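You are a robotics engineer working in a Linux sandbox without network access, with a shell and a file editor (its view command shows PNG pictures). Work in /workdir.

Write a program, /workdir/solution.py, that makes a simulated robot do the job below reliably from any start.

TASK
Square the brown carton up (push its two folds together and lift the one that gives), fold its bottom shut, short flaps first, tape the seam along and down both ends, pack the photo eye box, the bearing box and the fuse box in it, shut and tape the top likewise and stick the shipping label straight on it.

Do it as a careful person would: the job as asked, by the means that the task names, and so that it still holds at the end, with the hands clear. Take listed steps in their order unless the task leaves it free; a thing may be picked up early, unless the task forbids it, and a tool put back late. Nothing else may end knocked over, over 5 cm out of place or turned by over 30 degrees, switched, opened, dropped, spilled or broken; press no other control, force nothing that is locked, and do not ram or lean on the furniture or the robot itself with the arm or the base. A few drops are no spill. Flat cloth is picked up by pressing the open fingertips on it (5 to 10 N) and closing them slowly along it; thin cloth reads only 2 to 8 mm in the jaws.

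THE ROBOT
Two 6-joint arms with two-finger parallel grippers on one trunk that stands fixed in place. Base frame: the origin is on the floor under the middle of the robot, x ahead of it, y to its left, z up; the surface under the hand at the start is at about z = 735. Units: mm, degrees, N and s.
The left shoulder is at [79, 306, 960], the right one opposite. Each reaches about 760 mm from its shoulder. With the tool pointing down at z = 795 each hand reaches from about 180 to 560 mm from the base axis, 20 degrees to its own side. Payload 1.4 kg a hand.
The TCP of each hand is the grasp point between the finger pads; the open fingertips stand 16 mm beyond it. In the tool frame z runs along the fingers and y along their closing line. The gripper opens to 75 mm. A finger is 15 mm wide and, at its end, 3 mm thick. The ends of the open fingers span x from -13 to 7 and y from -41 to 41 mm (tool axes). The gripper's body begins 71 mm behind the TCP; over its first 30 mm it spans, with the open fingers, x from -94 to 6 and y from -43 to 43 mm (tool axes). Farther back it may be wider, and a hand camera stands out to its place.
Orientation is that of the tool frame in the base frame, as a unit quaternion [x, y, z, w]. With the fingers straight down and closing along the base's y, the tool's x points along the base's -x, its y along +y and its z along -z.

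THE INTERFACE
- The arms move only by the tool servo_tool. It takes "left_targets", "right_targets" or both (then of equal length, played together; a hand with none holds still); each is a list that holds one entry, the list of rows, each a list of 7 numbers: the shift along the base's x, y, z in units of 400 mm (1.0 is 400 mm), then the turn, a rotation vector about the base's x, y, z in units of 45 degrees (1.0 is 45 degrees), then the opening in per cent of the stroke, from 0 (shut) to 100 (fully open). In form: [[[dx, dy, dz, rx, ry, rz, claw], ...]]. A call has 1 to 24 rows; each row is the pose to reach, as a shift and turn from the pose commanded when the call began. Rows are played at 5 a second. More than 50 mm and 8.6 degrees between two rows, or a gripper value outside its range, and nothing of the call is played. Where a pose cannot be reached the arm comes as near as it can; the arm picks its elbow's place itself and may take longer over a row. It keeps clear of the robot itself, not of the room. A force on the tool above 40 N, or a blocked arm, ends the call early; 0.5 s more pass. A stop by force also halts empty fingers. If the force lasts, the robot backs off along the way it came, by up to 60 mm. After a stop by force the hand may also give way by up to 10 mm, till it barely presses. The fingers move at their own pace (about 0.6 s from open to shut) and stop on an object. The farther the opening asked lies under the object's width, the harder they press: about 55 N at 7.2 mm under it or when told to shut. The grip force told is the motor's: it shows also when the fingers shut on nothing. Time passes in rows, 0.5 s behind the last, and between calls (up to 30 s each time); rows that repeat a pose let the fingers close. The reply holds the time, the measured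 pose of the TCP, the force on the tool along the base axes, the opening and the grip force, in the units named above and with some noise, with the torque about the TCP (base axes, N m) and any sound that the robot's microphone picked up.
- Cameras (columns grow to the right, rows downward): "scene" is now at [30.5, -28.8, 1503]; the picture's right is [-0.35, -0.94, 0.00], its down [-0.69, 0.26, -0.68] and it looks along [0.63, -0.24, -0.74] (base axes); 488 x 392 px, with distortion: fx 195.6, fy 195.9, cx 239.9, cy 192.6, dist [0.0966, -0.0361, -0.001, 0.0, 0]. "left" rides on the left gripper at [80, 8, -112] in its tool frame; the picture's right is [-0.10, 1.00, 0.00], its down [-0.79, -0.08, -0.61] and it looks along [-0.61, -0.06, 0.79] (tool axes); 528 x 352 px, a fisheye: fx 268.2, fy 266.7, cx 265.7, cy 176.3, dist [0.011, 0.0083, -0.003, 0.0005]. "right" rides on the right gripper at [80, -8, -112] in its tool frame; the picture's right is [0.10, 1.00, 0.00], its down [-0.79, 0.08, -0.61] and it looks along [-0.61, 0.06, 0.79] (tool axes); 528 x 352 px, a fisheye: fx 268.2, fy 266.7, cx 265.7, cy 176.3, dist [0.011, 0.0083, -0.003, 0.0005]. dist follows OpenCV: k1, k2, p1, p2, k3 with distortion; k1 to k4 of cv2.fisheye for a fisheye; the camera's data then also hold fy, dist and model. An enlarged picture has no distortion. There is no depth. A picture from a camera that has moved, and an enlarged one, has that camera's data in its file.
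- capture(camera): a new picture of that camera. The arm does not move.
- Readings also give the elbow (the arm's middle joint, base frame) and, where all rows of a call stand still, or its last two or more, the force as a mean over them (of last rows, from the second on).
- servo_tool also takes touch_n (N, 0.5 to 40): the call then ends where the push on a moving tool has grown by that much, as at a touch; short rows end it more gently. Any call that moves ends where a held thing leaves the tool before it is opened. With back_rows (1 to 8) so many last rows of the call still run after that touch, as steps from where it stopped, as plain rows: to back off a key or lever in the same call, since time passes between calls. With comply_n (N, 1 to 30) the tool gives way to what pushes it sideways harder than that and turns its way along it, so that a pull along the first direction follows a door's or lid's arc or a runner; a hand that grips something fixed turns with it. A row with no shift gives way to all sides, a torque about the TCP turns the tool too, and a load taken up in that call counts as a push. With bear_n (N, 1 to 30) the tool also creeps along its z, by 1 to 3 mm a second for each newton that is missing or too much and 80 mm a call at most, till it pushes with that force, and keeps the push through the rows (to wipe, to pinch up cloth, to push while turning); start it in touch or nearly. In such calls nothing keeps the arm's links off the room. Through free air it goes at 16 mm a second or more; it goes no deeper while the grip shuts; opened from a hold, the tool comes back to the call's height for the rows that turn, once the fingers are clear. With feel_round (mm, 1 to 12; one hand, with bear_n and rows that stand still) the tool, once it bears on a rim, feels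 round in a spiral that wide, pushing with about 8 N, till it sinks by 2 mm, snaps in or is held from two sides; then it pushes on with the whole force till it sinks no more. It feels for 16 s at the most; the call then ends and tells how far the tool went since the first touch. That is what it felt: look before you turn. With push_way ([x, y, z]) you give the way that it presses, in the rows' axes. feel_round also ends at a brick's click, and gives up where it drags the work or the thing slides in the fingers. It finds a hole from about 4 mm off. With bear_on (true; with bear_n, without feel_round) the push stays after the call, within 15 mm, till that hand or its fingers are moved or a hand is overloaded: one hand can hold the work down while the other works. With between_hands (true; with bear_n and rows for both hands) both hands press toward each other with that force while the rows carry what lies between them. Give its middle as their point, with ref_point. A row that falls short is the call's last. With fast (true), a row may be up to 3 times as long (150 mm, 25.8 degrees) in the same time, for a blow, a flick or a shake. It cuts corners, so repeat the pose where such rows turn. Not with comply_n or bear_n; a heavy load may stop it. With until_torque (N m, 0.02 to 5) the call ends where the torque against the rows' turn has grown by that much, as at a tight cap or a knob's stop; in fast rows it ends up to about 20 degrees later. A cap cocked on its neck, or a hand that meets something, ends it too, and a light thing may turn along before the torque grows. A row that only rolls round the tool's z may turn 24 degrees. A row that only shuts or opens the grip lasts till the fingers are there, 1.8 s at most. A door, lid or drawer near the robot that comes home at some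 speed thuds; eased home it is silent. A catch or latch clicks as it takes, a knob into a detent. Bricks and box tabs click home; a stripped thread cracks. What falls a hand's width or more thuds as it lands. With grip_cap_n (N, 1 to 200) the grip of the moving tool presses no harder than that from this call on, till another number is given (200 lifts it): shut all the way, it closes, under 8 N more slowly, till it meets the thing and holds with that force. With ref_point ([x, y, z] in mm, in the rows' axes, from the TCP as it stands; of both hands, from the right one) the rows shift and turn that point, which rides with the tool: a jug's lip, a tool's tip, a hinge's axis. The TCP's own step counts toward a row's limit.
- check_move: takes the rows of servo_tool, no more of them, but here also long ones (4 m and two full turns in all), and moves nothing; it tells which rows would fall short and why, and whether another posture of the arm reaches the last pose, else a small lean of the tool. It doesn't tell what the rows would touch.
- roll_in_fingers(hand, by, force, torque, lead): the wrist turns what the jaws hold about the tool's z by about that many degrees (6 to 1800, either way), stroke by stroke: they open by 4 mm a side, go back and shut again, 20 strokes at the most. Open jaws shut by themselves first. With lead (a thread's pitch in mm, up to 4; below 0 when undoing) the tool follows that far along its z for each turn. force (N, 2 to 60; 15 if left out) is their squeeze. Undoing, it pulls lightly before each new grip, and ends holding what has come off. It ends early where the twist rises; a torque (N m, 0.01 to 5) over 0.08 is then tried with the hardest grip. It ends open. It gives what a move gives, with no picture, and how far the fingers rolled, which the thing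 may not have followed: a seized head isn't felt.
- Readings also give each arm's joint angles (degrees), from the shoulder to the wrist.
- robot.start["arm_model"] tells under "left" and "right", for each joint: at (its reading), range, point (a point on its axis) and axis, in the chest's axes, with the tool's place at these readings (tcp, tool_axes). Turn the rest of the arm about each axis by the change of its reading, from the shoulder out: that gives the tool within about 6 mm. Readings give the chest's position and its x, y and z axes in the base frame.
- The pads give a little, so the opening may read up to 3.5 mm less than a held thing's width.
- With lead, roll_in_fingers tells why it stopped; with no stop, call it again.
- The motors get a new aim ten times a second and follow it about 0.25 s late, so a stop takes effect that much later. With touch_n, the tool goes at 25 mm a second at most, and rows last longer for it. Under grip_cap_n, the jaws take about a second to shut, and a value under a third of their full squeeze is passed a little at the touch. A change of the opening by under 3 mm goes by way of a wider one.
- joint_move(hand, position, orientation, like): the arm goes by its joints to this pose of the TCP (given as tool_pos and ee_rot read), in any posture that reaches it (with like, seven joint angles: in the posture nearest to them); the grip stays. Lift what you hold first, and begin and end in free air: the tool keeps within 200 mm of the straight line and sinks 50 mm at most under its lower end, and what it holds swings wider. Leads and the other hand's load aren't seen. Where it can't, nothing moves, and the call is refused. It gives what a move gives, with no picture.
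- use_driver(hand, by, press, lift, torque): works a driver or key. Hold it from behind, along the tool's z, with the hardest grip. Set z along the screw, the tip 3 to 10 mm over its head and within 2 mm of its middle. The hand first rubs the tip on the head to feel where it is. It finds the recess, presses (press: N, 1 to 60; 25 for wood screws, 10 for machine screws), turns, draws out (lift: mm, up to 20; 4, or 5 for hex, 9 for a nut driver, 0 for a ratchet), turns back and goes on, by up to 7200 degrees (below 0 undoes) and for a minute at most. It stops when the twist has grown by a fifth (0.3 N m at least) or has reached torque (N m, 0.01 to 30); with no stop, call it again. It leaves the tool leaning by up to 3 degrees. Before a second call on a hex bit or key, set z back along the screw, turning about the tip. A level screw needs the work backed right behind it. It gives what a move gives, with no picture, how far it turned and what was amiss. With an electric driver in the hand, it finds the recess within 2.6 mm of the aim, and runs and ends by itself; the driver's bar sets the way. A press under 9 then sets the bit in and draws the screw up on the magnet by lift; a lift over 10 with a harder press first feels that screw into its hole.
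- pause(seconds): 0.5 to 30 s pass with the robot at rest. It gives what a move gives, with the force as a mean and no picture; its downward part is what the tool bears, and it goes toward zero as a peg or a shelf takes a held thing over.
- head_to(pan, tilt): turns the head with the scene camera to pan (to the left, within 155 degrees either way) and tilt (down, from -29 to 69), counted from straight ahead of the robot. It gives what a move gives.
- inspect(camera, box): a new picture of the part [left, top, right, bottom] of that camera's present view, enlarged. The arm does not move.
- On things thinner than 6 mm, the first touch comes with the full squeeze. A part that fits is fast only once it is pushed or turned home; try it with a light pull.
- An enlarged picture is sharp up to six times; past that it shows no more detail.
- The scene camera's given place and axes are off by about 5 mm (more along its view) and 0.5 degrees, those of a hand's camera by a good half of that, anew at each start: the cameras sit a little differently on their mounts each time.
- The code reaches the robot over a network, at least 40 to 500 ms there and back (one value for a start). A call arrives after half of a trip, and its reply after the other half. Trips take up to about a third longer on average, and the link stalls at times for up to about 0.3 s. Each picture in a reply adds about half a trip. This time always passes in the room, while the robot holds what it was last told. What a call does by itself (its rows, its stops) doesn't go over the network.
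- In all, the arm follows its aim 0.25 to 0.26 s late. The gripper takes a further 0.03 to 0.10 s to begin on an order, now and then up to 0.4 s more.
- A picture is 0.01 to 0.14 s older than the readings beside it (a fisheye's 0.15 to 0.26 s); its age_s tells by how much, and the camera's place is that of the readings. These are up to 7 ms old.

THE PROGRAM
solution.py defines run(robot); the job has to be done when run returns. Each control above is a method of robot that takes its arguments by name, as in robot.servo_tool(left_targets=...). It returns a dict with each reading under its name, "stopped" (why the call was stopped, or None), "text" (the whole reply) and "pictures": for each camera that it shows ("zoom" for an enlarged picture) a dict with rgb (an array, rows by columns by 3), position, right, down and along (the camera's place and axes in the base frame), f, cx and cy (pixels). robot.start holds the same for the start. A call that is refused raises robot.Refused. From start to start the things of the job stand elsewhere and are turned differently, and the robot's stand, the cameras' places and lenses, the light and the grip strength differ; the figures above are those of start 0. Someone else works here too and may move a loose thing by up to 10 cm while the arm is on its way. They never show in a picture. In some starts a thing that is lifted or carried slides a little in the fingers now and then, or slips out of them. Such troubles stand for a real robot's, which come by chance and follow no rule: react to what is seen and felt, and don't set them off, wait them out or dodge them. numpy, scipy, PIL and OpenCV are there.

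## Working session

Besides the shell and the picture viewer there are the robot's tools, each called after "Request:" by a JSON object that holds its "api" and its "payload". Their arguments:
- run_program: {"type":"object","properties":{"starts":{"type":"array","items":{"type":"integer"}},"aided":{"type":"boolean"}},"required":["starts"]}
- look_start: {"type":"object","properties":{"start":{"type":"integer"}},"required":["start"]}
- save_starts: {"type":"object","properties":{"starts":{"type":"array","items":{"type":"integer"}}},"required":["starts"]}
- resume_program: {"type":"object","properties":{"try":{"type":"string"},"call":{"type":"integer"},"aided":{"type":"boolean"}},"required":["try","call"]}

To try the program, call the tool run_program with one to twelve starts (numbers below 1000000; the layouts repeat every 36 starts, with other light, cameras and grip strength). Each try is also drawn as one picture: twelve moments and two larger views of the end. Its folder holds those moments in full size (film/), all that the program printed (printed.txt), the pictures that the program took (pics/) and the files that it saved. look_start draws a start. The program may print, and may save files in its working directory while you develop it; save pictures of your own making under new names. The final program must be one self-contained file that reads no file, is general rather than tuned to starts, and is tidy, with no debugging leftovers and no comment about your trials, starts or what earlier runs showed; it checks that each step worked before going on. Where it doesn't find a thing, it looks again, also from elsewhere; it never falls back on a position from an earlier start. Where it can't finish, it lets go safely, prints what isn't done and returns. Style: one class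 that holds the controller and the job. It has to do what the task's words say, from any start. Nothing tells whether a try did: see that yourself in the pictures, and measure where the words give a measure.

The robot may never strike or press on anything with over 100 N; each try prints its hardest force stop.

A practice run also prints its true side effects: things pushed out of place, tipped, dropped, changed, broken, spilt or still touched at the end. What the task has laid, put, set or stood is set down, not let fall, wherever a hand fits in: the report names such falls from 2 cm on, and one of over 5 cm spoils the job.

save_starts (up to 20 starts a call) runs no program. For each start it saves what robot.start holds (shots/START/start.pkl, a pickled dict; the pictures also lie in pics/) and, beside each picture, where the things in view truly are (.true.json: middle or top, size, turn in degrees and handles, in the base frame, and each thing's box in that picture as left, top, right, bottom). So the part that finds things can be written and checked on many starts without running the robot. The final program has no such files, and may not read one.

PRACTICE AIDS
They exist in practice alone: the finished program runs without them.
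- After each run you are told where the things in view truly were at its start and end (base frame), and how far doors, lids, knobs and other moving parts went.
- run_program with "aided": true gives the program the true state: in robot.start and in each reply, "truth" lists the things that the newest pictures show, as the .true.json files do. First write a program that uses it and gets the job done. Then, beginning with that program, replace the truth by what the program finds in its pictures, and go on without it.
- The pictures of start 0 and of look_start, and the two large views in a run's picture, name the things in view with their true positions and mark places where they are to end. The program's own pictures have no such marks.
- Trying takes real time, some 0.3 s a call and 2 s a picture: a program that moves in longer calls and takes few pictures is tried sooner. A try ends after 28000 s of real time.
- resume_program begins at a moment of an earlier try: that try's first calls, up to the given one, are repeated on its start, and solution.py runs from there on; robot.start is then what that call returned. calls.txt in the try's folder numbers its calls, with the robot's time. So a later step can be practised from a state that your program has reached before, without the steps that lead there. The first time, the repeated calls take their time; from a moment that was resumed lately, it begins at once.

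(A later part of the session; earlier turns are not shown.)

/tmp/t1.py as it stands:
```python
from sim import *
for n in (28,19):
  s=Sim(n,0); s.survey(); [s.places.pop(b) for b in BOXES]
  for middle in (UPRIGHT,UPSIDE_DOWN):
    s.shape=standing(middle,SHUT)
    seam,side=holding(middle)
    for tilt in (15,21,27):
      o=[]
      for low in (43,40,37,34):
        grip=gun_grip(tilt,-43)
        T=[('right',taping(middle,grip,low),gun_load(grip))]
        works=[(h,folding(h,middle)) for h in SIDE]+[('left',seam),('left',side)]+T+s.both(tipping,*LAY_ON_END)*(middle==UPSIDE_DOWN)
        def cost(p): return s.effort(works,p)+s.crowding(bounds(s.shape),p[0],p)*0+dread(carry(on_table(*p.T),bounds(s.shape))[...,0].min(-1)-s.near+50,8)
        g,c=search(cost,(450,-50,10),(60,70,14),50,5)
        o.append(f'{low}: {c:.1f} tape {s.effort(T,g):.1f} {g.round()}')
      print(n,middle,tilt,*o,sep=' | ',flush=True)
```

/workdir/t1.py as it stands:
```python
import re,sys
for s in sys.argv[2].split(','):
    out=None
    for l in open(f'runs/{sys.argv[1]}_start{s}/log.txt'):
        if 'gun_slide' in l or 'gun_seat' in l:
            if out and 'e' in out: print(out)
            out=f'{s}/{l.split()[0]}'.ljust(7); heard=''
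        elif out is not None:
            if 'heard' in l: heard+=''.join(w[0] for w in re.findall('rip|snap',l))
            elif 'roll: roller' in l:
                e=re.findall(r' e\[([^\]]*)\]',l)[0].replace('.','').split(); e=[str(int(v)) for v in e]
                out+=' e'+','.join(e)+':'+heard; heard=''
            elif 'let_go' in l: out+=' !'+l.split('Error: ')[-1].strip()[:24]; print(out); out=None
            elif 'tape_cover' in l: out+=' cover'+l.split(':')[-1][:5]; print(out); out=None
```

Request:
{"api": "run_program", "payload": {"starts": [27,26,3,11,43,34,80,88,104,76,73,84], "aided": true}}

```text
start 27: the program ran to its end; ended at 1412 s after 546 calls; force stops 2, the hardest at 40 N; side effects: none; picture: runs/051_start27/film.png
truly, at the start (base frame, mm): brown carton middle [432.0, -274.0, 737.0], turned -119.0 degrees; photo eye box middle [357.0, -40.0, 754.0], turned 31.0 degrees; brown carton inside top [393.0, -252.0, 813.0], turned -119.0 degrees; bearing box middle [600.0, -176.0, 750.0], turned -123.0 degrees; fuse box middle [335.0, 65.0, 748.0], turned -19.0 degrees; shipping label middle [463.0, 0.0, 810.0], turned -87.0 degrees; brown carton back bottom flap middle [281.0, -361.0, 746.0], turned to 0.0 degrees (shut 90.0, open 0.0); brown carton front bottom flap middle [354.0, -230.0, 737.0], turned to 0.0 degrees (shut 90.0, open 0.0); brown carton back wall middle [358.0, -404.0, 746.0], turned to 178.0 degrees (shut 90.0, open 0.0); brown carton left bottom flap middle [375.0, -201.0, 743.0], turned to 0.0 degrees (shut 90.0, open 0.0); brown carton left wall middle [449.0, -243.0, 743.0], turned to 2.0 degrees (shut 90.0, open 0.0); brown carton back top flap middle [436.0, -448.0, 746.0],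 turned to 0.0 degrees (shut 90.0, open 0.0); brown carton front top flap middle [509.0, -317.0, 737.0], turned to 0.0 degrees (shut 90.0, open 0.0); brown carton left top flap middle [523.0, -285.0, 743.0], turned to 0.0 degrees (shut 90.0, open 0.0); label feeder middle [489.0, 2.0, 772.0], turned -87.0 degrees; red tape gun middle [411.0, -658.0, 764.0], turned -3.0 degrees
truly, at the end (base frame, mm): brown carton middle [483.0, -90.0, 787.0], turned 0.0 degrees; photo eye box middle [488.0, -127.0, 761.0], turned 179.0 degrees; bearing box middle [474.0, -195.0, 755.0], turned -95.0 degrees; fuse box middle [528.0, -198.0, 769.0], turned -4.0 degrees; shipping label middle [478.0, -139.0, 840.0], turned -91.0 degrees; red tape gun middle [406.0, -658.0, 764.0], turned -5.0 degrees
truly, parts that move: brown carton back bottom flap turns from 90 (shut) to 0 (open) degrees: 0 at the start, 0 to 90.4 on the way, 90 at the end; brown carton front bottom flap turns from 90 (shut) to 0 (open) degrees: 0 at the start, -3.3 to 90.4 on the way, 90 at the end; brown carton back wall turns from 90 (shut) to 0 (open) degrees: 178 at the start, 45 to 178 on the way, 92.4 at the end; brown carton left bottom flap turns from 90 (shut) to 0 (open) degrees: 0 at the start, 0 to 156.8 on the way, 89.7 at the end; brown carton left wall turns from 90 (shut) to 0 (open) degrees: 2 at the start, 2 to 135 on the way, 87.6 at the end; brown carton back top flap turns from 90 (shut) to 0 (open) degrees: 0 at the start, -0.4 to 90.4 on the way, 90.1 at the end; brown carton front top flap turns from 90 (shut) to 0 (open) degrees: 0 at the start, -2.9 to 90.4 on the way, 90.3 at the end; brown carton left top flap turns from 90 (shut) to 0 (open) degrees: 0 at the start, -1.3 to 154.6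 on the way, 92.5 at the end

start 26: the program ran to its end; ended at 942 s after 383 calls; force stops 0; side effects: none; picture: runs/051_start26/film.png
truly, at the start (base frame, mm): brown carton middle [456.0, -352.0, 737.0], turned -130.0 degrees; photo eye box middle [324.0, -170.0, 754.0], turned 18.0 degrees; brown carton inside top [421.0, -324.0, 813.0], turned -130.0 degrees; bearing box middle [379.0, 21.0, 750.0], turned 11.0 degrees; fuse box middle [323.0, 140.0, 748.0], turned -145.0 degrees; shipping label middle [489.0, -15.0, 810.0], turned -95.0 degrees; brown carton back bottom flap middle [291.0, -410.0, 746.0], turned to 0.0 degrees (shut 90.0, open 0.0); brown carton front bottom flap middle [388.0, -295.0, 737.0], turned to 0.0 degrees (shut 90.0, open 0.0); brown carton left bottom flap middle [413.0, -271.0, 743.0], turned to 0.0 degrees (shut 90.0, open 0.0); brown carton back wall middle [359.0, -467.0, 746.0], turned to 178.0 degrees (shut 90.0, open 0.0); brown carton left wall middle [478.0, -325.0, 743.0], turned to 2.0 degrees (shut 90.0, open 0.0); brown carton back top flap middle [427.0, -524.0, 746.0], turned to 0.0 degrees (shut 90.0, open 0.0); brown carton front top flap middle [524.0, -410.0, 737.0], turned to 0.0 degrees (shut 90.0, open 0.0); brown carton left top flap middle [543.0, -380.0, 743.0], turned to 0.0 degrees (shut 90.0, open 0.0); label feeder middle [515.0, -17.0, 772.0], turned -95.0 degrees
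truly, at the end (base frame, mm): brown carton middle [366.0, -154.0, 787.0], turned -6.0 degrees; photo eye box middle [376.0, -196.0, 761.0], turned -8.0 degrees; brown carton inside top [359.0, -230.0, 743.0], turned -6.0 degrees; bearing box middle [376.0, 19.0, 750.0], turned 18.0 degrees; fuse box middle [323.0, 140.0, 748.0], turned -145.0 degrees; shipping label middle [489.0, -15.0, 810.0], turned -95.0 degrees; brown carton back top flap middle [357.0, -307.0, 876.0], turned to 0.8 degrees (shut 90.0, open 0.0); brown carton left top flap middle [251.0, -219.0, 872.0], turned to 1.2 degrees (shut 90.0, open 0.0); brown carton back wall middle [357.0, -307.0, 787.0], turned to 92.6 degrees (shut 90.0, open 0.0); brown carton left wall middle [251.0, -219.0, 787.0], turned to 87.4 degrees (shut 90.0, open 0.0)
truly, parts that move: brown carton back bottom flap turns from 90 (shut) to 0 (open) degrees: 0 at the start, -2.2 to 90.4 on the way, 90 at the end; brown carton front bottom flap turns from 90 (shut) to 0 (open) degrees: 0 at the start, -0.5 to 90.4 on the way, 90.3 at the end; brown carton left bottom flap turns from 90 (shut) to 0 (open) degrees: 0 at the start, 0 to 157.7 on the way, 90 at the end; brown carton back wall turns from 90 (shut) to 0 (open) degrees: 178 at the start, 45 to 178 on the way, 92.6 at the end; brown carton left wall turns from 90 (shut) to 0 (open) degrees: 2 at the start, 2 to 135 on the way, 87.4 at the end; brown carton back top flap turns from 90 (shut) to 0 (open) degrees: 0 at the start, -2.7 to 1.3 on the way, 0.8 at the end; brown carton front top flap turns from 90 (shut) to 0 (open) degrees: 0 at the start, -3 to 6.4 on the way, 1.4 at the end; brown carton left top flap turns from 90 (shut) to 0 (open) degrees: 0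 at the start, 0 to 5.9 on the way, 1.2 at the end
Stopped: the bearing box is not in the fingers. Not done: pack the bearing box; pack the fuse box; fold the short flaps of the top; fold the long flaps and tape the seam of the top; put the tape gun back; lay the label on; press the label on

start 3: the program ran to its end; ended at 1501 s after 634 calls; force stops 0; side effects: none; picture: runs/051_start3/film.png
truly, at the start (base frame, mm): brown carton middle [487.0, -222.0, 737.0], turned -78.0 degrees; photo eye box middle [314.0, -3.0, 754.0], turned -90.0 degrees; brown carton inside top [443.0, -231.0, 813.0], turned -78.0 degrees; bearing box middle [404.0, -13.0, 750.0], turned -138.0 degrees; fuse box middle [547.0, 15.0, 748.0], turned 91.0 degrees; shipping label middle [638.0, -34.0, 810.0], turned -92.0 degrees; brown carton left bottom flap middle [397.0, -205.0, 743.0], turned to 0.0 degrees (shut 90.0, open 0.0); brown carton front bottom flap middle [400.0, -240.0, 737.0], turned to 0.0 degrees (shut 90.0, open 0.0); brown carton left wall middle [480.0, -188.0, 743.0], turned to 2.0 degrees (shut 90.0, open 0.0); brown carton back bottom flap middle [430.0, -387.0, 746.0], turned to 0.0 degrees (shut 90.0, open 0.0); brown carton back wall middle [517.0, -369.0, 746.0], turned to 178.0 degrees (shut 90.0, open 0.0); brown carton left top flap middle [563.0, -171.0, 743.0], turned to 0.0 degrees (shut 90.0, open 0.0); brown carton front top flap middle [574.0, -204.0, 737.0], turned to 0.0 degrees (shut 90.0, open 0.0); label feeder middle [664.0, -35.0, 772.0], turned -92.0 degrees; brown carton back top flap middle [604.0, -351.0, 746.0], turned to 0.0 degrees (shut 90.0, open 0.0)
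truly, at the end (base frame, mm): brown carton middle [475.0, -286.0, 787.0], turned -166.0 degrees; fuse box middle [494.0, -235.0, 755.0], turned -165.0 degrees; shipping label middle [444.0, -184.0, 840.0], turned -76.0 degrees
truly, parts that move: brown carton left bottom flap turns from 90 (shut) to 0 (open) degrees: 0 at the start, 0 to 156.8 on the way, 89.7 at the end; brown carton front bottom flap turns from 90 (shut) to 0 (open) degrees: 0 at the start, 0 to 90.5 on the way, 90 at the end; brown carton left wall turns from 90 (shut) to 0 (open) degrees: 2 at the start, 2 to 135 on the way, 87.4 at the end; brown carton back bottom flap turns from 90 (shut) to 0 (open) degrees: 0 at the start, -0.9 to 90.4 on the way, 90 at the end; brown carton back wall turns from 90 (shut) to 0 (open) degrees: 178 at the start, 45 to 178 on the way, 92.6 at the end; brown carton left top flap turns from 90 (shut) to 0 (open) degrees: 0 at the start, -0.6 to 152.5 on the way, 92.1 at the end; brown carton front top flap turns from 90 (shut) to 0 (open) degrees: 0 at the start, -0.1 to 90.4 on the way, 90.3 at the end; brown carton back top flap turns from 90 (shut) to 0 (open) degrees: 0 at the start, -2.4 to 90.4 on the way, 90.3 at the end

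start 11: the program ran to its end; ended at 1337 s after 529 calls; force stops 0; side effects: none; picture: runs/051_start11/film.png
truly, at the start (base frame, mm): brown carton middle [370.0, -177.0, 737.0], turned -83.0 degrees; photo eye box middle [385.0, 137.0, 754.0], turned -153.0 degrees; brown carton inside top [325.0, -182.0, 813.0], turned -83.0 degrees; bearing box middle [571.0, -79.0, 750.0], turned -49.0 degrees; fuse box middle [414.0, 38.0, 748.0], turned 56.0 degrees; shipping label middle [564.0, 47.0, 810.0], turned -98.0 degrees; brown carton front bottom flap middle [282.0, -187.0, 737.0], turned to 0.0 degrees (shut 90.0, open 0.0); brown carton left bottom flap middle [281.0, -151.0, 743.0], turned to 0.0 degrees (shut 90.0, open 0.0); brown carton back bottom flap middle [299.0, -336.0, 746.0], turned to 0.0 degrees (shut 90.0, open 0.0); brown carton left wall middle [366.0, -142.0, 743.0], turned to 2.0 degrees (shut 90.0, open 0.0); brown carton back wall middle [387.0, -325.0, 746.0], turned to 178.0 degrees (shut 90.0, open 0.0); brown carton front top flap middle [458.0, -166.0, 737.0], turned to 0.0 degrees (shut 90.0, open 0.0); brown carton left top flap middle [450.0, -132.0, 743.0], turned to 0.0 degrees (shut 90.0, open 0.0); brown carton back top flap middle [475.0, -315.0, 746.0], turned to 0.0 degrees (shut 90.0, open 0.0)
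truly, at the end (base frame, mm): brown carton middle [453.0, -211.0, 787.0], turned -176.0 degrees; fuse box middle [489.0, -164.0, 755.0], turned 3.0 degrees; shipping label middle [441.0, -104.0, 840.0], turned -86.0 degrees
truly, parts that move: brown carton front bottom flap turns from 90 (shut) to 0 (open) degrees: 0 at the start, 0 to 90.5 on the way, 90 at the end; brown carton left bottom flap turns from 90 (shut) to 0 (open) degrees: 0 at the start, 0 to 156.8 on the way, 89.7 at the end; brown carton back bottom flap turns from 90 (shut) to 0 (open) degrees: 0 at the start, -1.4 to 90.4 on the way, 90 at the end; brown carton left wall turns from 90 (shut) to 0 (open) degrees: 2 at the start, 2 to 135 on the way, 87.5 at the end; brown carton back wall turns from 90 (shut) to 0 (open) degrees: 178 at the start, 45 to 178 on the way, 92.5 at the end; brown carton front top flap turns from 90 (shut) to 0 (open) degrees: 0 at the start, 0 to 90.5 on the way, 90.3 at the end; brown carton left top flap turns from 90 (shut) to 0 (open) degrees: 0 at the start, -3 to 155.8 on the way, 94.3 at the end; brown carton back top flap turns from 90 (shut) to 0 (open) degrees: 0 at the start, -1.8 to 90.4 on the way, 90.4 at the end

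start 43: the program ran to its end; ended at 1241 s after 520 calls; force stops 0; side effects: none; picture: runs/051_start43/film.png
truly, at the start (base frame, mm): brown carton middle [349.0, -143.0, 737.0], turned -81.0 degrees; photo eye box middle [323.0, 62.0, 754.0], turned -114.0 degrees; brown carton inside top [305.0, -150.0, 813.0], turned -81.0 degrees; bearing box middle [483.0, 72.0, 750.0], turned 107.0 degrees; fuse box middle [555.0, -36.0, 748.0], turned 63.0 degrees; shipping label middle [594.0, 111.0, 810.0], turned -71.0 degrees; brown carton left bottom flap middle [259.0, -122.0, 743.0], turned to 0.0 degrees (shut 90.0, open 0.0); brown carton left wall middle [343.0, -109.0, 743.0], turned to 2.0 degrees (shut 90.0, open 0.0); brown carton front bottom flap middle [261.0, -157.0, 737.0], turned to 0.0 degrees (shut 90.0, open 0.0); brown carton left top flap middle [427.0, -95.0, 743.0], turned to 0.0 degrees (shut 90.0, open 0.0); brown carton back bottom flap middle [285.0, -305.0, 746.0], turned to 0.0 degrees (shut 90.0, open 0.0); brown carton front top flap middle [437.0, -129.0, 737.0], turned to 0.0 degrees (shut 90.0, open 0.0); brown carton back wall middle [372.0, -291.0, 746.0], turned to 178.0 degrees (shut 90.0, open 0.0); brown carton back top flap middle [460.0, -277.0, 746.0], turned to 0.0 degrees (shut 90.0, open 0.0)
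truly, at the end (base frame, mm): brown carton middle [435.0, -59.0, 787.0], turned 4.0 degrees; fuse box middle [487.0, -175.0, 755.0], turned -178.0 degrees; shipping label middle [441.0, -105.0, 840.0], turned -87.0 degrees
truly, parts that move: brown carton left bottom flap turns from 90 (shut) to 0 (open) degrees: 0 at the start, 0 to 155.4 on the way, 89.7 at the end; brown carton left wall turns from 90 (shut) to 0 (open) degrees: 2 at the start, 2 to 135 on the way, 87.9 at the end; brown carton front bottom flap turns from 90 (shut) to 0 (open) degrees: 0 at the start, -0.3 to 90.4 on the way, 90 at the end; brown carton left top flap turns from 90 (shut) to 0 (open) degrees: 0 at the start, -1.8 to 154.9 on the way, 93.1 at the end; brown carton back bottom flap turns from 90 (shut) to 0 (open) degrees: 0 at the start, 0 to 90.5 on the way, 90 at the end; brown carton front top flap turns from 90 (shut) to 0 (open) degrees: 0 at the start, -2.5 to 90.4 on the way, 90.4 at the end; brown carton back wall turns from 90 (shut) to 0 (open) degrees: 178 at the start, 45 to 178 on the way, 92.1 at the end; brown carton back top flap turns from 90 (shut) to 0 (open) degrees: 0 at the start, -1.3 to 90.4 on the way, 90.1 at the end

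start 34: the program ran to its end; ended at 1598 s after 651 calls; force stops 0; side effects: none; picture: runs/051_start34/film.png
truly, at the start (base frame, mm): photo eye box middle [428.0, -16.0, 754.0], turned 96.0 degrees; brown carton inside top [490.0, -225.0, 813.0], turned -105.0 degrees; bearing box middle [478.0, 148.0, 750.0], turned -20.0 degrees; fuse box middle [516.0, 15.0, 748.0], turned -83.0 degrees; shipping label middle [745.0, -81.0, 810.0], turned -57.0 degrees; brown carton back bottom flap middle [408.0, -358.0, 746.0], turned to 0.0 degrees (shut 90.0, open 0.0); brown carton front bottom flap middle [447.0, -213.0, 737.0], turned to 0.0 degrees (shut 90.0, open 0.0); brown carton left bottom flap middle [460.0, -180.0, 743.0], turned to 0.0 degrees (shut 90.0, open 0.0); brown carton right bottom flap middle [402.0, -393.0, 739.0], turned to -0.0 degrees (shut 90.0, open 0.0); brown carton back wall middle [494.0, -381.0, 746.0], turned to 178.0 degrees (shut 90.0, open 0.0); brown carton left wall middle [542.0, -203.0, 743.0], turned to 2.0 degrees (shut 90.0, open 0.0); brown carton back top flap middle [579.0, -405.0, 746.0], turned to 0.0 degrees (shut 90.0, open 0.0); brown carton left top flap middle [624.0, -225.0, 743.0], turned to 0.0 degrees (shut 90.0, open 0.0); brown carton front top flap middle [618.0, -260.0, 737.0], turned to 0.0 degrees (shut 90.0, open 0.0)
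truly, at the end (base frame, mm): brown carton middle [491.0, 9.0, 787.0], turned -179.0 degrees; fuse box middle [534.0, 55.0, 769.0], turned 0.0 degrees; shipping label middle [485.0, 121.0, 840.0], turned -89.0 degrees
truly, parts that move: brown carton back bottom flap turns from 90 (shut) to 0 (open) degrees: 0 at the start, -1.5 to 90.4 on the way, 90 at the end; brown carton front bottom flap turns from 90 (shut) to 0 (open) degrees: 0 at the start, 0 to 90.5 on the way, 90 at the end; brown carton left bottom flap turns from 90 (shut) to 0 (open) degrees: 0 at the start, 0 to 159.7 on the way, 89.7 at the end; brown carton right bottom flap turns from 90 (shut) to 0 (open) degrees: -0 at the start, -0 to 157.6 on the way, 89.7 at the end; brown carton back wall turns from 90 (shut) to 0 (open) degrees: 178 at the start, 45 to 178 on the way, 92.6 at the end; brown carton left wall turns from 90 (shut) to 0 (open) degrees: 2 at the start, 2 to 135 on the way, 87.4 at the end; brown carton back top flap turns from 90 (shut) to 0 (open) degrees: 0 at the start, -3.2 to 90.3 on the way, 90.2 at the end; brown carton left top flap turns from 90 (shut) to 0 (open) degrees: 0 at the start, -6.3 to 151.7 on the way, 90.2 at the end

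start 80: the program ran to its end; ended at 1200 s after 475 calls; force stops 0; side effects: none; picture: runs/051_start80/film.png
truly, at the start (base frame, mm): brown carton middle [326.0, -247.0, 737.0], turned -104.0 degrees; photo eye box middle [265.0, 48.0, 754.0], turned -20.0 degrees; brown carton inside top [283.0, -236.0, 813.0], turned -104.0 degrees; bearing box middle [407.0, 243.0, 750.0], turned 147.0 degrees; fuse box middle [385.0, 72.0, 748.0], turned 4.0 degrees; shipping label middle [557.0, 89.0, 810.0], turned -69.0 degrees; brown carton left wall middle [335.0, -213.0, 743.0], turned to 2.0 degrees (shut 90.0, open 0.0); brown carton left bottom flap middle [253.0, -192.0, 743.0], turned to 0.0 degrees (shut 90.0, open 0.0); brown carton left top flap middle [417.0, -235.0, 743.0], turned to 0.0 degrees (shut 90.0, open 0.0); brown carton front bottom flap middle [240.0, -225.0, 737.0], turned to 0.0 degrees (shut 90.0, open 0.0); brown carton front top flap middle [412.0, -270.0, 737.0], turned to 0.0 degrees (shut 90.0, open 0.0); brown carton back wall middle [289.0, -393.0, 746.0], turned to 178.0 degrees (shut 90.0, open 0.0); brown carton back bottom flap middle [203.0, -370.0, 746.0], turned to 0.0 degrees (shut 90.0, open 0.0); brown carton back top flap middle [375.0, -415.0, 746.0], turned to 0.0 degrees (shut 90.0, open 0.0); carton leaflet middle [656.0, -249.0, 868.0], turned -90.0 degrees; red tape gun middle [451.0, -537.0, 764.0], turned 0.0 degrees
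truly, at the end (base frame, mm): brown carton middle [377.0, -76.0, 787.0], turned 15.0 degrees; fuse box middle [439.0, -174.0, 755.0], turned 15.0 degrees; shipping label middle [391.0, -119.0, 840.0], turned -75.0 degrees
truly, parts that move: brown carton left wall turns from 90 (shut) to 0 (open) degrees: 2 at the start, 2 to 135 on the way, 87.7 at the end; brown carton left bottom flap turns from 90 (shut) to 0 (open) degrees: 0 at the start, 0 to 157.6 on the way, 89.7 at the end; brown carton left top flap turns from 90 (shut) to 0 (open) degrees: 0 at the start, -1.1 to 144.4 on the way, 90 at the end; brown carton front bottom flap turns from 90 (shut) to 0 (open) degrees: 0 at the start, -0.9 to 90.4 on the way, 90 at the end; brown carton front top flap turns from 90 (shut) to 0 (open) degrees: 0 at the start, -2.9 to 90.3 on the way, 90.3 at the end; brown carton back wall turns from 90 (shut) to 0 (open) degrees: 178 at the start, 45 to 178 on the way, 92.3 at the end; brown carton back bottom flap turns from 90 (shut) to 0 (open) degrees: 0 at the start, -0.2 to 90.5 on the way, 90 at the end; brown carton back top flap turns from 90 (shut) to 0 (open) degrees: 0 at the start, -3.8 to 90.4 on the way, 90 at the end

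start 88: the program ran to its end; ended at 1297 s after 491 calls; force stops 0; side effects: none; picture: runs/051_start88/film.png
truly, at the start (base frame, mm): brown carton middle [361.0, -275.0, 737.0], turned -90.0 degrees; photo eye box middle [262.0, -6.0, 754.0], turned 115.0 degrees; brown carton inside top [316.0, -275.0, 813.0], turned -90.0 degrees; bearing box middle [524.0, -127.0, 750.0], turned 85.0 degrees; fuse box middle [412.0, 126.0, 748.0], turned -152.0 degrees; shipping label middle [536.0, -25.0, 810.0], turned -90.0 degrees; brown carton back wall middle [361.0, -425.0, 746.0], turned to 178.0 degrees (shut 90.0, open 0.0); brown carton back bottom flap middle [272.0, -425.0, 746.0], turned to 0.0 degrees (shut 90.0, open 0.0); brown carton left wall middle [361.0, -240.0, 743.0], turned to 2.0 degrees (shut 90.0, open 0.0); brown carton front bottom flap middle [272.0, -275.0, 737.0], turned to 0.0 degrees (shut 90.0, open 0.0); brown carton left bottom flap middle [276.0, -240.0, 743.0], turned to 0.0 degrees (shut 90.0, open 0.0); brown carton back top flap middle [450.0, -425.0, 746.0], turned to 0.0 degrees (shut 90.0, open 0.0); brown carton front top flap middle [450.0, -275.0, 737.0], turned to 0.0 degrees (shut 90.0, open 0.0); brown carton left top flap middle [446.0, -240.0, 743.0], turned to 0.0 degrees (shut 90.0, open 0.0); red tape gun middle [390.0, -686.0, 764.0], turned 10.0 degrees; label feeder middle [562.0, -25.0, 772.0], turned -90.0 degrees
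truly, at the end (base frame, mm): brown carton middle [481.0, -106.0, 787.0], turned -3.0 degrees; fuse box middle [511.0, -215.0, 755.0], turned 177.0 degrees; shipping label middle [474.0, -210.0, 840.0], turned -93.0 degrees; red tape gun middle [387.0, -688.0, 764.0], turned 8.0 degrees
truly, parts that move: brown carton back wall turns from 90 (shut) to 0 (open) degrees: 178 at the start, 45 to 178 on the way, 91.4 at the end; brown carton back bottom flap turns from 90 (shut) to 0 (open) degrees: 0 at the start, -1.5 to 90.8 on the way, 90 at the end; brown carton left wall turns from 90 (shut) to 0 (open) degrees: 2 at the start, 2 to 135 on the way, 88.6 at the end; brown carton front bottom flap turns from 90 (shut) to 0 (open) degrees: 0 at the start, -0.5 to 90.6 on the way, 90 at the end; brown carton left bottom flap turns from 90 (shut) to 0 (open) degrees: 0 at the start, 0 to 156.2 on the way, 89.7 at the end; brown carton back top flap turns from 90 (shut) to 0 (open) degrees: 0 at the start, 0 to 90.5 on the way, 90.3 at the end; brown carton front top flap turns from 90 (shut) to 0 (open) degrees: 0 at the start, -5 to 90.5 on the way, 90.4 at the end; brown carton left top flap turns from 90 (shut) to 0 (open) degrees: 0 at the start, 0 to 156.6 on the way, 93 at the end

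start 104: the program ran to its end; ended at 1225 s after 504 calls; force stops 0; side effects: none; picture: runs/051_start104/film.png
truly, at the start (base frame, mm): brown carton middle [411.0, -275.0, 737.0], turned -90.0 degrees; photo eye box middle [285.0, -68.0, 754.0], turned -164.0 degrees; brown carton inside top [366.0, -275.0, 813.0], turned -90.0 degrees; bearing box middle [382.0, -27.0, 750.0], turned 89.0 degrees; fuse box middle [584.0, -193.0, 748.0], turned 122.0 degrees; shipping label middle [586.0, -25.0, 810.0], turned -90.0 degrees; brown carton left bottom flap middle [326.0, -240.0, 743.0], turned to 0.0 degrees (shut 90.0, open 0.0); brown carton front bottom flap middle [322.0, -275.0, 737.0], turned to 0.0 degrees (shut 90.0, open 0.0); brown carton left wall middle [411.0, -240.0, 743.0], turned to 2.0 degrees (shut 90.0, open 0.0); brown carton back bottom flap middle [322.0, -425.0, 746.0], turned to 0.0 degrees (shut 90.0, open 0.0); brown carton back wall middle [411.0, -425.0, 746.0], turned to 178.0 degrees (shut 90.0, open 0.0); brown carton left top flap middle [496.0, -240.0, 743.0], turned to 0.0 degrees (shut 90.0, open 0.0); brown carton front top flap middle [500.0, -275.0, 737.0], turned to 0.0 degrees (shut 90.0, open 0.0); brown carton back top flap middle [500.0, -425.0, 746.0], turned to 0.0 degrees (shut 90.0, open 0.0)
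truly, at the end (base frame, mm): brown carton middle [453.0, -99.0, 787.0], turned -3.0 degrees; photo eye box middle [450.0, -136.0, 761.0], turned 178.0 degrees; bearing box middle [420.0, -210.0, 756.0], turned -91.0 degrees; fuse box middle [483.0, -210.0, 755.0], turned 178.0 degrees; shipping label middle [452.0, -143.0, 840.0], turned -92.0 degrees
truly, parts that move: brown carton left bottom flap turns from 90 (shut) to 0 (open) degrees: 0 at the start, 0 to 155.8 on the way, 89.7 at the end; brown carton front bottom flap turns from 90 (shut) to 0 (open) degrees: 0 at the start, -0.5 to 90.5 on the way, 90 at the end; brown carton left wall turns from 90 (shut) to 0 (open) degrees: 2 at the start, 2 to 135 on the way, 88 at the end; brown carton back bottom flap turns from 90 (shut) to 0 (open) degrees: 0 at the start, 0 to 90.7 on the way, 90 at the end; brown carton back wall turns from 90 (shut) to 0 (open) degrees: 178 at the start, 45 to 178 on the way, 92 at the end; brown carton left top flap turns from 90 (shut) to 0 (open) degrees: 0 at the start, 0 to 157.1 on the way, 92.8 at the end; brown carton front top flap turns from 90 (shut) to 0 (open) degrees: 0 at the start, -5.3 to 90.4 on the way, 90.3 at the end; brown carton back top flap turns from 90 (shut) to 0 (open) degrees: 0 at the start, 0 to 90.4 on the way, 90.1 at the end

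start 76: the program ran to its end; ended at 1342 s after 581 calls; force stops 0; side effects: none; picture: runs/051_start76/film.png
truly, at the start (base frame, mm): brown carton middle [483.0, -238.0, 737.0], turned -92.0 degrees; photo eye box middle [459.0, -36.0, 754.0], turned 130.0 degrees; brown carton inside top [438.0, -236.0, 813.0], turned -92.0 degrees; bearing box middle [617.0, 7.0, 750.0], turned -5.0 degrees; fuse box middle [641.0, 113.0, 748.0], turned 56.0 degrees; shipping label middle [745.0, -105.0, 810.0], turned -71.0 degrees; brown carton front bottom flap middle [394.0, -234.0, 737.0], turned to 0.0 degrees (shut 90.0, open 0.0); brown carton left bottom flap middle [399.0, -200.0, 743.0], turned to 0.0 degrees (shut 90.0, open 0.0); brown carton back bottom flap middle [388.0, -384.0, 746.0], turned to 0.0 degrees (shut 90.0, open 0.0); brown carton left wall middle [484.0, -203.0, 743.0], turned to 2.0 degrees (shut 90.0, open 0.0); brown carton back wall middle [477.0, -388.0, 746.0], turned to 178.0 degrees (shut 90.0, open 0.0); brown carton left top flap middle [569.0, -206.0, 743.0], turned to 0.0 degrees (shut 90.0, open 0.0); brown carton front top flap middle [572.0, -241.0, 737.0], turned to 0.0 degrees (shut 90.0, open 0.0); brown carton back top flap middle [566.0, -391.0, 746.0], turned to 0.0 degrees (shut 90.0, open 0.0)
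truly, at the end (base frame, mm): brown carton middle [481.0, -6.0, 787.0], turned -180.0 degrees; fuse box middle [434.0, 101.0, 769.0], turned 179.0 degrees; shipping label middle [477.0, 103.0, 840.0], turned -89.0 degrees
truly, parts that move: brown carton front bottom flap turns from 90 (shut) to 0 (open) degrees: 0 at the start, -0.1 to 90.5 on the way, 90 at the end; brown carton left bottom flap turns from 90 (shut) to 0 (open) degrees: 0 at the start, 0 to 155 on the way, 89.7 at the end; brown carton back bottom flap turns from 90 (shut) to 0 (open) degrees: 0 at the start, 0 to 90.6 on the way, 90 at the end; brown carton left wall turns from 90 (shut) to 0 (open) degrees: 2 at the start, 2 to 135 on the way, 88.8 at the end; brown carton back wall turns from 90 (shut) to 0 (open) degrees: 178 at the start, 45 to 178 on the way, 91.2 at the end; brown carton left top flap turns from 90 (shut) to 0 (open) degrees: 0 at the start, 0 to 155.2 on the way, 92.8 at the end; brown carton front top flap turns from 90 (shut) to 0 (open) degrees: 0 at the start, -1 to 90.4 on the way, 90.3 at the end; brown carton back top flap turns from 90 (shut) to 0 (open) degrees: 0 at the start, -0.6 to 90.3 on the way, 90.2 at the end

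start 73: the program ran to its end; ended at 1608 s after 591 calls; force stops 0; side effects: none; picture: runs/051_start73/film.png
truly, at the start (base frame, mm): brown carton middle [337.0, -237.0, 737.0], turned -68.0 degrees; photo eye box middle [316.0, 56.0, 754.0], turned -19.0 degrees; brown carton inside top [296.0, -254.0, 813.0], turned -68.0 degrees; bearing box middle [434.0, 218.0, 750.0], turned 107.0 degrees; fuse box middle [563.0, -106.0, 748.0], turned -180.0 degrees; shipping label middle [568.0, 33.0, 810.0], turned -68.0 degrees; brown carton left bottom flap middle [245.0, -236.0, 743.0], turned to 0.0 degrees (shut 90.0, open 0.0); brown carton left wall middle [324.0, -204.0, 743.0], turned to 2.0 degrees (shut 90.0, open 0.0); brown carton front bottom flap middle [255.0, -270.0, 737.0], turned to 0.0 degrees (shut 90.0, open 0.0); brown carton left top flap middle [403.0, -172.0, 743.0], turned to 0.0 degrees (shut 90.0, open 0.0); brown carton back bottom flap middle [312.0, -409.0, 746.0], turned to 0.0 degrees (shut 90.0, open 0.0); brown carton front top flap middle [420.0, -203.0, 737.0], turned to 0.0 degrees (shut 90.0, open 0.0); brown carton back wall middle [394.0, -375.0, 746.0], turned to 178.0 degrees (shut 90.0, open 0.0); brown carton back top flap middle [476.0, -342.0, 746.0], turned to 0.0 degrees (shut 90.0, open 0.0); carton leaflet middle [652.0, -434.0, 868.0], turned -89.0 degrees; red tape gun middle [371.0, -626.0, 764.0], turned 3.0 degrees
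truly, at the end (base frame, mm): brown carton middle [449.0, -64.0, 787.0], turned 3.0 degrees; fuse box middle [495.0, -174.0, 755.0], turned 1.0 degrees; shipping label middle [449.0, -114.0, 840.0], turned -87.0 degrees; red tape gun middle [377.0, -635.0, 764.0], turned 3.0 degrees
truly, parts that move: brown carton left bottom flap turns from 90 (shut) to 0 (open) degrees: 0 at the start, 0 to 160 on the way, 89.7 at the end; brown carton left wall turns from 90 (shut) to 0 (open) degrees: 2 at the start, 2 to 135 on the way, 88.1 at the end; brown carton front bottom flap turns from 90 (shut) to 0 (open) degrees: 0 at the start, -0.5 to 90.4 on the way, 90 at the end; brown carton left top flap turns from 90 (shut) to 0 (open) degrees: 0 at the start, 0 to 135 on the way, 90 at the end; brown carton back bottom flap turns from 90 (shut) to 0 (open) degrees: 0 at the start, 0 to 90.4 on the way, 90 at the end; brown carton front top flap turns from 90 (shut) to 0 (open) degrees: 0 at the start, -5.7 to 90.3 on the way, 90.3 at the end; brown carton back wall turns from 90 (shut) to 0 (open) degrees: 178 at the start, 45 to 178 on the way, 91.9 at the end; brown carton back top flap turns from 90 (shut) to 0 (open) degrees: 0 at the start, -3.7 to 90.4 on the way, 90.1 at the end

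start 84: the program ran to its end; ended at 1137 s after 462 calls; force stops 0; side effects: none; picture: runs/051_start84/film.png
truly, at the start (base frame, mm): brown carton middle [414.0, -122.0, 737.0], turned -64.0 degrees; photo eye box middle [414.0, 97.0, 754.0], turned 81.0 degrees; brown carton inside top [374.0, -142.0, 813.0], turned -64.0 degrees; bearing box middle [511.0, 66.0, 750.0], turned 27.0 degrees; fuse box middle [587.0, 240.0, 748.0], turned -88.0 degrees; shipping label middle [624.0, 86.0, 810.0], turned -107.0 degrees; brown carton left bottom flap middle [322.0, -128.0, 743.0], turned to 0.0 degrees (shut 90.0, open 0.0); brown carton front bottom flap middle [334.0, -162.0, 737.0], turned to 0.0 degrees (shut 90.0, open 0.0); brown carton left wall middle [398.0, -91.0, 743.0], turned to 2.0 degrees (shut 90.0, open 0.0); brown carton left top flap middle [474.0, -53.0, 743.0], turned to 0.0 degrees (shut 90.0, open 0.0); brown carton back bottom flap middle [401.0, -296.0, 746.0], turned to 0.0 degrees (shut 90.0, open 0.0); brown carton front top flap middle [493.0, -83.0, 737.0], turned to 0.0 degrees (shut 90.0, open 0.0); brown carton back wall middle [480.0, -257.0, 746.0], turned to 178.0 degrees (shut 90.0, open 0.0); brown carton back top flap middle [560.0, -217.0, 746.0], turned to 0.0 degrees (shut 90.0, open 0.0); label feeder middle [649.0, 79.0, 772.0], turned -107.0 degrees
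truly, at the end (base frame, mm): brown carton middle [446.0, -141.0, 787.0], turned -166.0 degrees; photo eye box middle [418.0, -33.0, 761.0], turned 12.0 degrees; brown carton inside top [427.0, -66.0, 743.0], turned -166.0 degrees; bearing box middle [405.0, -113.0, 757.0], turned 104.0 degrees; fuse box middle [477.0, -91.0, 755.0], turned 13.0 degrees; shipping label middle [431.0, -95.0, 840.0], turned -76.0 degrees
truly, parts that move: brown carton left bottom flap turns from 90 (shut) to 0 (open) degrees: 0 at the start, 0 to 155.9 on the way, 89.7 at the end; brown carton front bottom flap turns from 90 (shut) to 0 (open) degrees: 0 at the start, 0 to 90.5 on the way, 90 at the end; brown carton left wall turns from 90 (shut) to 0 (open) degrees: 2 at the start, 2 to 135 on the way, 87.4 at the end; brown carton left top flap turns from 90 (shut) to 0 (open) degrees: 0 at the start, 0 to 149.5 on the way, 90.7 at the end; brown carton back bottom flap turns from 90 (shut) to 0 (open) degrees: 0 at the start, -1.2 to 90.4 on the way, 90 at the end; brown carton front top flap turns from 90 (shut) to 0 (open) degrees: 0 at the start, -2.4 to 90.4 on the way, 90.3 at the end; brown carton back wall turns from 90 (shut) to 0 (open) degrees: 178 at the start, 45 to 178 on the way, 92.6 at the end; brown carton back top flap turns from 90 (shut) to 0 (open) degrees: 0 at the start, -2.6 to 90.4 on the way, 90.2 at the end
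```

```bash
cd /workdir; cp -r src src_051; python t1.py 051 27,26,3,11,43,34,80,88,104,76,73,84; for s in 27 26 3 11 43 34 80 88 104 76 73 84; do echo "-- $s"; grep -E 'let_go|STOP|REACH|HIGH|REFUSED|Traceback' runs/051_start$s/log.txt | cut -c1-150; done
```

```text
27/283  e3,0,0:r e-7,2,-6: e0,-3,-7:rr e-3,1,0:rrrr e5,-3,3:r e5,-2,3:r e5,-3,0:s
27/304  cover 1.0

27/486  e4,9,12:rr e-5,3,-3: e-5,-3,-9:rr e-2,1,1:rrrrr e-3,0,-1:r e-3,1,-2:r e-4,1,-3:s
27/507  cover 1.0

26/200  e-1,-1,3:r e-9,1,-2: e2,-2,-3:rr e-3,2,1:rrrrr e7,-2,7:r e7,-3,6:r e7,-4,3: e5,-2,2:s
26/222  cover 1.0

3/254   e5,-1,-1:r e-5,1,-3:r e5,-1,-1:r e2,1,5:rrrr e10,-4,6:r e9,-4,6:r e9,-7,2:s
3/275   cover 1.0

3/548   e7,3,-4:rsrr e-8,2,-2: e2,2,-2:rr e1,0,1:rrrrr e0,-3,-2:r e0,-3,-3:r e-1,-1,-1:s
3/569   cover 1.0

11/260  e3,-2,0:r e-8,0,-5: e2,-1,-4:rr e0,1,2:rrrr e9,-4,8:r e9,-4,5:r e10,-5,2: e7,-4,1:s
11/282  cover 1.0

11/452  e6,3,-2:rr e-8,3,-6: e-2,-1,-7:rr e-1,0,1:rrrr e4,-1,1:r e4,-2,1:r e4,-2,1:s
11/473  cover 1.0

43/221  e3,-2,-3:r e-7,0,-5: e4,-3,-4:rr e-2,2,2:rrrrr e5,-3,5:r e5,-4,4:r e5,-3,-2:s
43/241  cover 1.0

43/461  e4,2,-2:rr e-7,2,-5: e1,0,-4:rr e-1,0,0:rrrrr e-4,-1,-3:r e-5,-1,-3:r e-5,1,-3:srs
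43/482  cover 1.0

34/264  e1,0,1:r e-7,3,-3:r e3,-2,-3:r e-1,1,1:rrrr e7,-4,4:r e7,-4,4:r e5,-3,-1:s
34/284  cover 1.0

34/520  e5,4,2:rr e-8,3,-3: e3,-2,-3:rr e-5,3,0:rrrr e-7,5,-1:r e-6,5,-1:rsr e-8,5,-3:s
34/541  !the seam is not taped in
34/581  e4,2,2:rr e-9,2,-4: e0,-2,-5:rr e-6,4,-1:rrrr e-9,8,2:r e-7,6,1:r e-6,4,-2:s
34/602  cover 1.0

80/224  e-1,-1,-1:r e-8,1,-3:r e4,-2,-3:rr e-1,2,0:rrrrr e4,-4,2:r e4,-5,1:r e3,-4,-3:s
80/245  cover 1.0

80/406  e2,4,-4:rr e-7,2,-4: e3,-1,-4:rr e-2,2,-1:rrrr e-2,1,0:r e-2,0,-1:r e-3,0,-1:s
80/426  cover 1.0

88/250  e6,-1,3:r e-9,1,-3:r e3,0,-2:rr e1,1,1:rrrr e8,-6,4:r e8,-6,3:r e8,-4,1:s
88/270  cover 1.0

88/431  e7,2,-3:rr e-10,2,-7: e0,-2,-8:rr e-3,3,0:rrrrr e1,3,4:r e1,2,3:r e0,1,1:s
88/452  cover 1.0

104/236 e-1,2,0:r e-8,1,-3: e6,-1,-2:rr e-1,2,1:rrrrr e6,-3,6:r e6,-3,3:r e6,-3,1: e4,0,0:s
104/258 cover 1.0

104/443 e6,6,1:rr e-11,0,-6:r e-1,-1,-6:rr e-3,0,-3:rrrrr e1,-2,2:r e1,-2,0:r e1,-2,1:s
104/465 cover 1.0

76/233  e2,0,-1:r e-7,0,-4: e5,-2,-2:rr e-1,1,1:rrrrr e6,-3,5:r e6,-2,4:r e5,-4,0: e3,-2,0:s
76/254  cover 1.0

76/494  e5,2,-1:rr e-8,2,-5:r e3,-1,-3:r e0,0,0:rrrrr e0,-1,-1:r e-1,-1,-2:r e0,-1,-1:s
76/515  cover 1.0

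73/198  e6,0,2:r e-7,1,-6: e2,-2,-5:rr e0,0,0:rrrr e1,-2,1:r e0,-2,0:r e0,-1,-2:s
73/218  cover 1.0

73/531  e7,2,-3:rr e-10,2,-7: e-1,-2,-8:rr e0,0,1:rrrrr e0,-1,0:r e0,-2,-1:r e0,-1,-1:s
73/552  cover 1.0

84/198  e2,-1,1:r e-7,0,-4:r e4,-2,-3:r e-1,1,-1:rrrr e8,-5,2:r e8,-5,3:r e7,-4,0:s
84/218  cover 1.0

84/403  e6,4,2:rr e-7,2,-7: e0,-1,-6:rr e-1,1,0:rrrr e-1,0,-1:r e-2,1,0:r e-2,0,-2:s
84/423  cover 1.0

-- 27
 137  316   33 STOP servo_tool stopped in row 5 (left hand): the force on the tool passed its limit at 40 N (the readings [49, 51, 0, 113, -33, 82, 86
 139  317   33 let_go RuntimeError: stopped in row 5 (left hand): the force on the tool passed its limit at 40 N (the readings are from after the stop
 178  470   65 STOP servo_tool stopped in row 6 (left hand): the force on the tool passed its limit at 40 N (the readings [53, 50, 0, 92, 10, 94, 98] 
 229  623   73 STOP servo_tool stopped in row 22 (left hand): the held thing left the tool; the commanded pose is now the [49, 49, 0, 58, 56, 85, 49] 
 230  624   73 STOP joint_move stopped (left hand): the held thing left the tool; the commanded pose is now the measured  [49, 49, 0, 59, 56, 85, 49] 
 414 1065  101 HIGH fuse box q [ 23.6  19.6 131.9   1.4 -23.4  16.2] lag [-0.   1.8  0.7  0.1  1.2  0.6] local [ 56.2 -30.2  32.5 -13.1 -26.1   2.7] B
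 434 1123  104 STOP servo_tool stopped in row 21 (left hand): the held thing left the tool; the commanded pose is now the [48, 49, 0, 74, 42, 81, 37] 
-- 26
 267  694   52 let_go RuntimeError: the photo eye box is not in the fingers
 305  776   58 let_go RuntimeError: the bearing box is not in the fingers
 323  812   63 let_go RuntimeError: the bearing box is not in the fingers
 348  862   63 HIGH bearing box q [ 13.7  34.4 107.1  48.3 -11.2  24.8] lag [0.3 3.5 1.5 1.2 0.  0.3] local [ -4.6 -22.7  45.8 -15.6   6.3  -2.5] Bw=9
 350  870   63 let_go RuntimeError: the bearing box does not go down
 374  922   64 let_go RuntimeError: the bearing box is not in the fingers
-- 3
 175  412   42 STOP servo_tool stopped in row 20 (left hand): the held thing left the tool; the commanded pose is now the [34, 25, 0, 98, 39, 81, 38] 
 176  413   42 STOP joint_move stopped (left hand): the held thing left the tool; the commanded pose is now the measured  [34, 25, 0, 98, 39, 81, 38] 
 180  422   42 STOP servo_tool stopped in row 20 (right hand): the held thing left the tool; the commanded pose is now th [34, 25, 0, 98, 39, 81, 38] 
 369  888   81 STOP servo_tool stopped in row 8 (left hand): the held thing left the tool; the commanded pose is now the  [24, 21, 0, 109, 43, 78, -67
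 371  889   81 let_go RuntimeError: stopped in row 8 (left hand): the held thing left the tool; the commanded pose is now the measured one
 460 1087   90 STOP servo_tool stopped in row 17 (left hand): the held thing left the tool; the commanded pose is now the [34, 54, 0, 64, 49, 75, 14] 
 461 1088   90 STOP joint_move stopped (right hand): the held thing left the tool; the commanded pose is now the measured [34, 54, 0, 64, 49, 75, 14] 
-- 11
  90  154    7 let_go RuntimeError: the bearing box is not in the fingers
 203  494   40 STOP servo_tool stopped in row 18 (left hand): the held thing left the tool; the commanded pose is now the [30, 7, 0, 122, 32, 81, 30] 
 206  497   40 STOP servo_tool stopped in row 3 (right hand): the held thing left the tool; the commanded pose is now the [30, 7, 0, 122, 32, 81, 30] 
 361  891   71 HIGH bearing box q [-46.2  57.8  66.7  47.7 -23.7 -41.9] lag [-0.2  2.1 -0.   2.1 -1.1  0.1] local [-24.1 -40.5  45.2 -20.4  14.2  -3.4
 401 1003   75 STOP servo_tool stopped in row 19 (right hand): the held thing left the tool; the commanded pose is now th [35, 32, 0, 104, 27, 78, 17]
-- 43
 172  398   37 STOP servo_tool stopped in row 15 (left hand): the held thing left the tool; the commanded pose is now the [32, 29, 0, 93, 46, 77, 24] 
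 292  721   70 let_go RuntimeError: the photo eye box is not in the fingers
 312  753   78 let_go RuntimeError: the photo eye box is not in the fingers
 330  785   89 let_go RuntimeError: the photo eye box is not in the fingers
 364  848   97 let_go RuntimeError: the hand did not get round the bearing box
 418  981  102 STOP servo_tool stopped in row 20 (left hand): the held thing left the tool; the commanded pose is now the [28, 36, 0, 98, 37, 74, 8] [
-- 34
 123  228   19 STOP servo_tool stopped in row 8 (left hand): the held thing left the tool; the commanded pose is now the  [20, 44, 0, 73, 62, 75, -95]
 125  230   19 let_go RuntimeError: stopped in row 8 (left hand): the held thing left the tool; the commanded pose is now the measured one
 196  443   36 STOP servo_tool stopped in row 20 (left hand): the held thing left the tool; the commanded pose is now the [30, 43, 0, 69, 52, 81, 32] 
 409  987   80 HIGH bearing box q [  7.4  58.7  61.9  66.6 -11.1  14.9] lag [ 0.1  2.3  1.3  2.3 -0.3 -0.2] local [ -6.4 -26.3  45.5 -16.6   6.2  -2.9
 449 1070   85 HIGH fuse box q [  7.1  40.   97.6  15.3 -11.9   3.2] lag [ 0.   2.4  1.  -1.1  0.7  0.5] local [ 53.7 -31.7  40.5 -13.2 -25.4   2.8] B
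 468 1126   87 STOP servo_tool stopped in row 22 (left hand): the held thing left the tool; the commanded pose is now the [39, 60, 0, 55, 50, 83, 39] 
 549 1336   94 let_go RuntimeError: the seam is not taped in one piece
-- 80
  83  148   12 let_go RuntimeError: the photo eye box is not in the fingers
 175  430   38 STOP servo_tool stopped in row 19 (right hand): the held thing left the tool; the commanded pose is now th [30, 12, 0, 117, 39, 79, 30]
 230  585   50 REACH  left hand out of reach, approached as far as the arm can: row 3 (row 3: the arm would meet the other arm; short by 5.0 mm and 1.
 295  738   63 HIGH photo eye box q [-58.7  59.6  60.6  67.1  14.8 112.4] lag [0.3 1.5 1.3 1.  0.2 0.1] local [ 19.   13.3  49.9 -20.4 -14.2 177.2] Bw
 317  787   64 HIGH bearing box q [-45.   65.2  52.7  56.  -21.6 -53.1] lag [-0.   0.6  0.7  0.3 -0.   0.3] local [-25.5 -38.7  40.9 -19.7  11.   -1.9
 355  884   68 STOP servo_tool stopped in row 20 (left hand): the held thing left the tool; the commanded pose is now the [34, 44, 0, 85, 43, 76, 14] 
 356  885   68 STOP joint_move stopped (left hand): the held thing left the tool; the commanded pose is now the measured  [34, 44, 0, 85, 43, 76, 15] 
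-- 88
 158  412   33 STOP servo_tool stopped in row 17 (left hand): the held thing left the tool; the commanded pose is now the [41, 20, 0, 106, 39, 80, 36]
 161  416   33 STOP servo_tool stopped in row 3 (right hand): the held thing left the tool; the commanded pose is now the [41, 20, 0, 106, 39, 80, 36]
 162  416   33 STOP joint_move stopped (right hand): the held thing left the tool; the commanded pose is now the measured [41, 20, 0, 106, 39, 80, 36]
 366  948   66 STOP servo_tool stopped in row 20 (left hand): the held thing left the tool; the commanded pose is now the [33, 25, 0, 116, 25, 78, 26]
 371  959   66 STOP servo_tool stopped in row 20 (right hand): the held thing left the tool; the commanded pose is now th [33, 25, 0, 117, 25, 78, 26]
-- 104
 186  424   33 STOP servo_tool stopped in row 20 (left hand): the held thing left the tool; the commanded pose is now the [39, 32, 0, 87, 47, 76, 25] 
 191  433   33 STOP servo_tool stopped in row 15 (left hand): the held thing left the tool; the commanded pose is now the [39, 32, 0, 87, 46, 75, 24] 
 194  437   33 STOP servo_tool stopped in row 7 (right hand): the held thing left the tool; the commanded pose is now the [39, 32, 0, 87, 46, 75, 24] 
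 317  754   48 STOP servo_tool stopped in row 12 (left hand): the held thing left the tool; the commanded pose is now the [-1, 27, 0, 73, 45, 45, 60] 
 319  755   48 let_go RuntimeError: stopped in row 12 (left hand): the held thing left the tool; the commanded pose is now the measured one
 390  921   59 STOP servo_tool stopped in row 20 (left hand): the held thing left the tool; the commanded pose is now the [26, 36, 0, 96, 38, 72, 2] [
-- 76
 167  366   33 STOP servo_tool stopped in row 16 (left hand): the held thing left the tool; the commanded pose is now the [28, 45, 0, 65, 54, 79, 28] 
 380  855   67 HIGH bearing box q [  2.4  62.2  56.5  71.9 -16.5   5.6] lag [ 0.1  1.5  1.9  1.6 -0.4 -0.1] local [ -7.5 -29.5  44.3 -17.4   6.8  -2.7
 420  931   71 HIGH fuse box q [  1.4  42.3  93.2  19.8 -12.6  -5. ] lag [ 0.   2.7  1.6 -1.3  0.6  0.6] local [ 58.  -32.2  46.9 -13.4 -26.    2.9] B
 439  985   74 STOP servo_tool stopped in row 22 (left hand): the held thing left the tool; the commanded pose is now the [40, 60, 0, 54, 49, 83, 42] 
-- 73
 279  728   65 HIGH photo eye box q [-59.4  56.1  64.9  62.3  10.  106. ] lag [-0.   1.7  0.3  2.1  0.4 -0.2] local [ 10.3  14.8  44.7  -9.9 -13.9 178
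 294  766   66 let_go RuntimeError: the bearing box is not in the fingers
 320  810   67 HIGH bearing box q [-45.3  56.9  69.8  39.7 -22.6 -58.7] lag [-0.   0.8  0.6 -0.  -0.4 -0.1] local [-34.8 -37.3  40.5 -19.4  17.1  -3.2
 357  913   71 STOP servo_tool stopped in row 20 (left hand): the held thing left the tool; the commanded pose is now the [35, 36, 0, 97, 32, 78, 11] 
 393 1018   77 let_go RuntimeError: the long flaps do not shut
 439 1155   84 let_go RuntimeError: the hand did not get round the tape gun
 482 1305   93 let_go RuntimeError: the long flaps do not lie flat
-- 84
 334  800   70 HIGH fuse box q [-53.5  63.2  60.4  38.7  15.2 102.4] lag [0.1 1.3 0.8 0.9 0.  0.1] local [  37.8  -39.8   33.2   27.1  -23.2 -174.1] B
```

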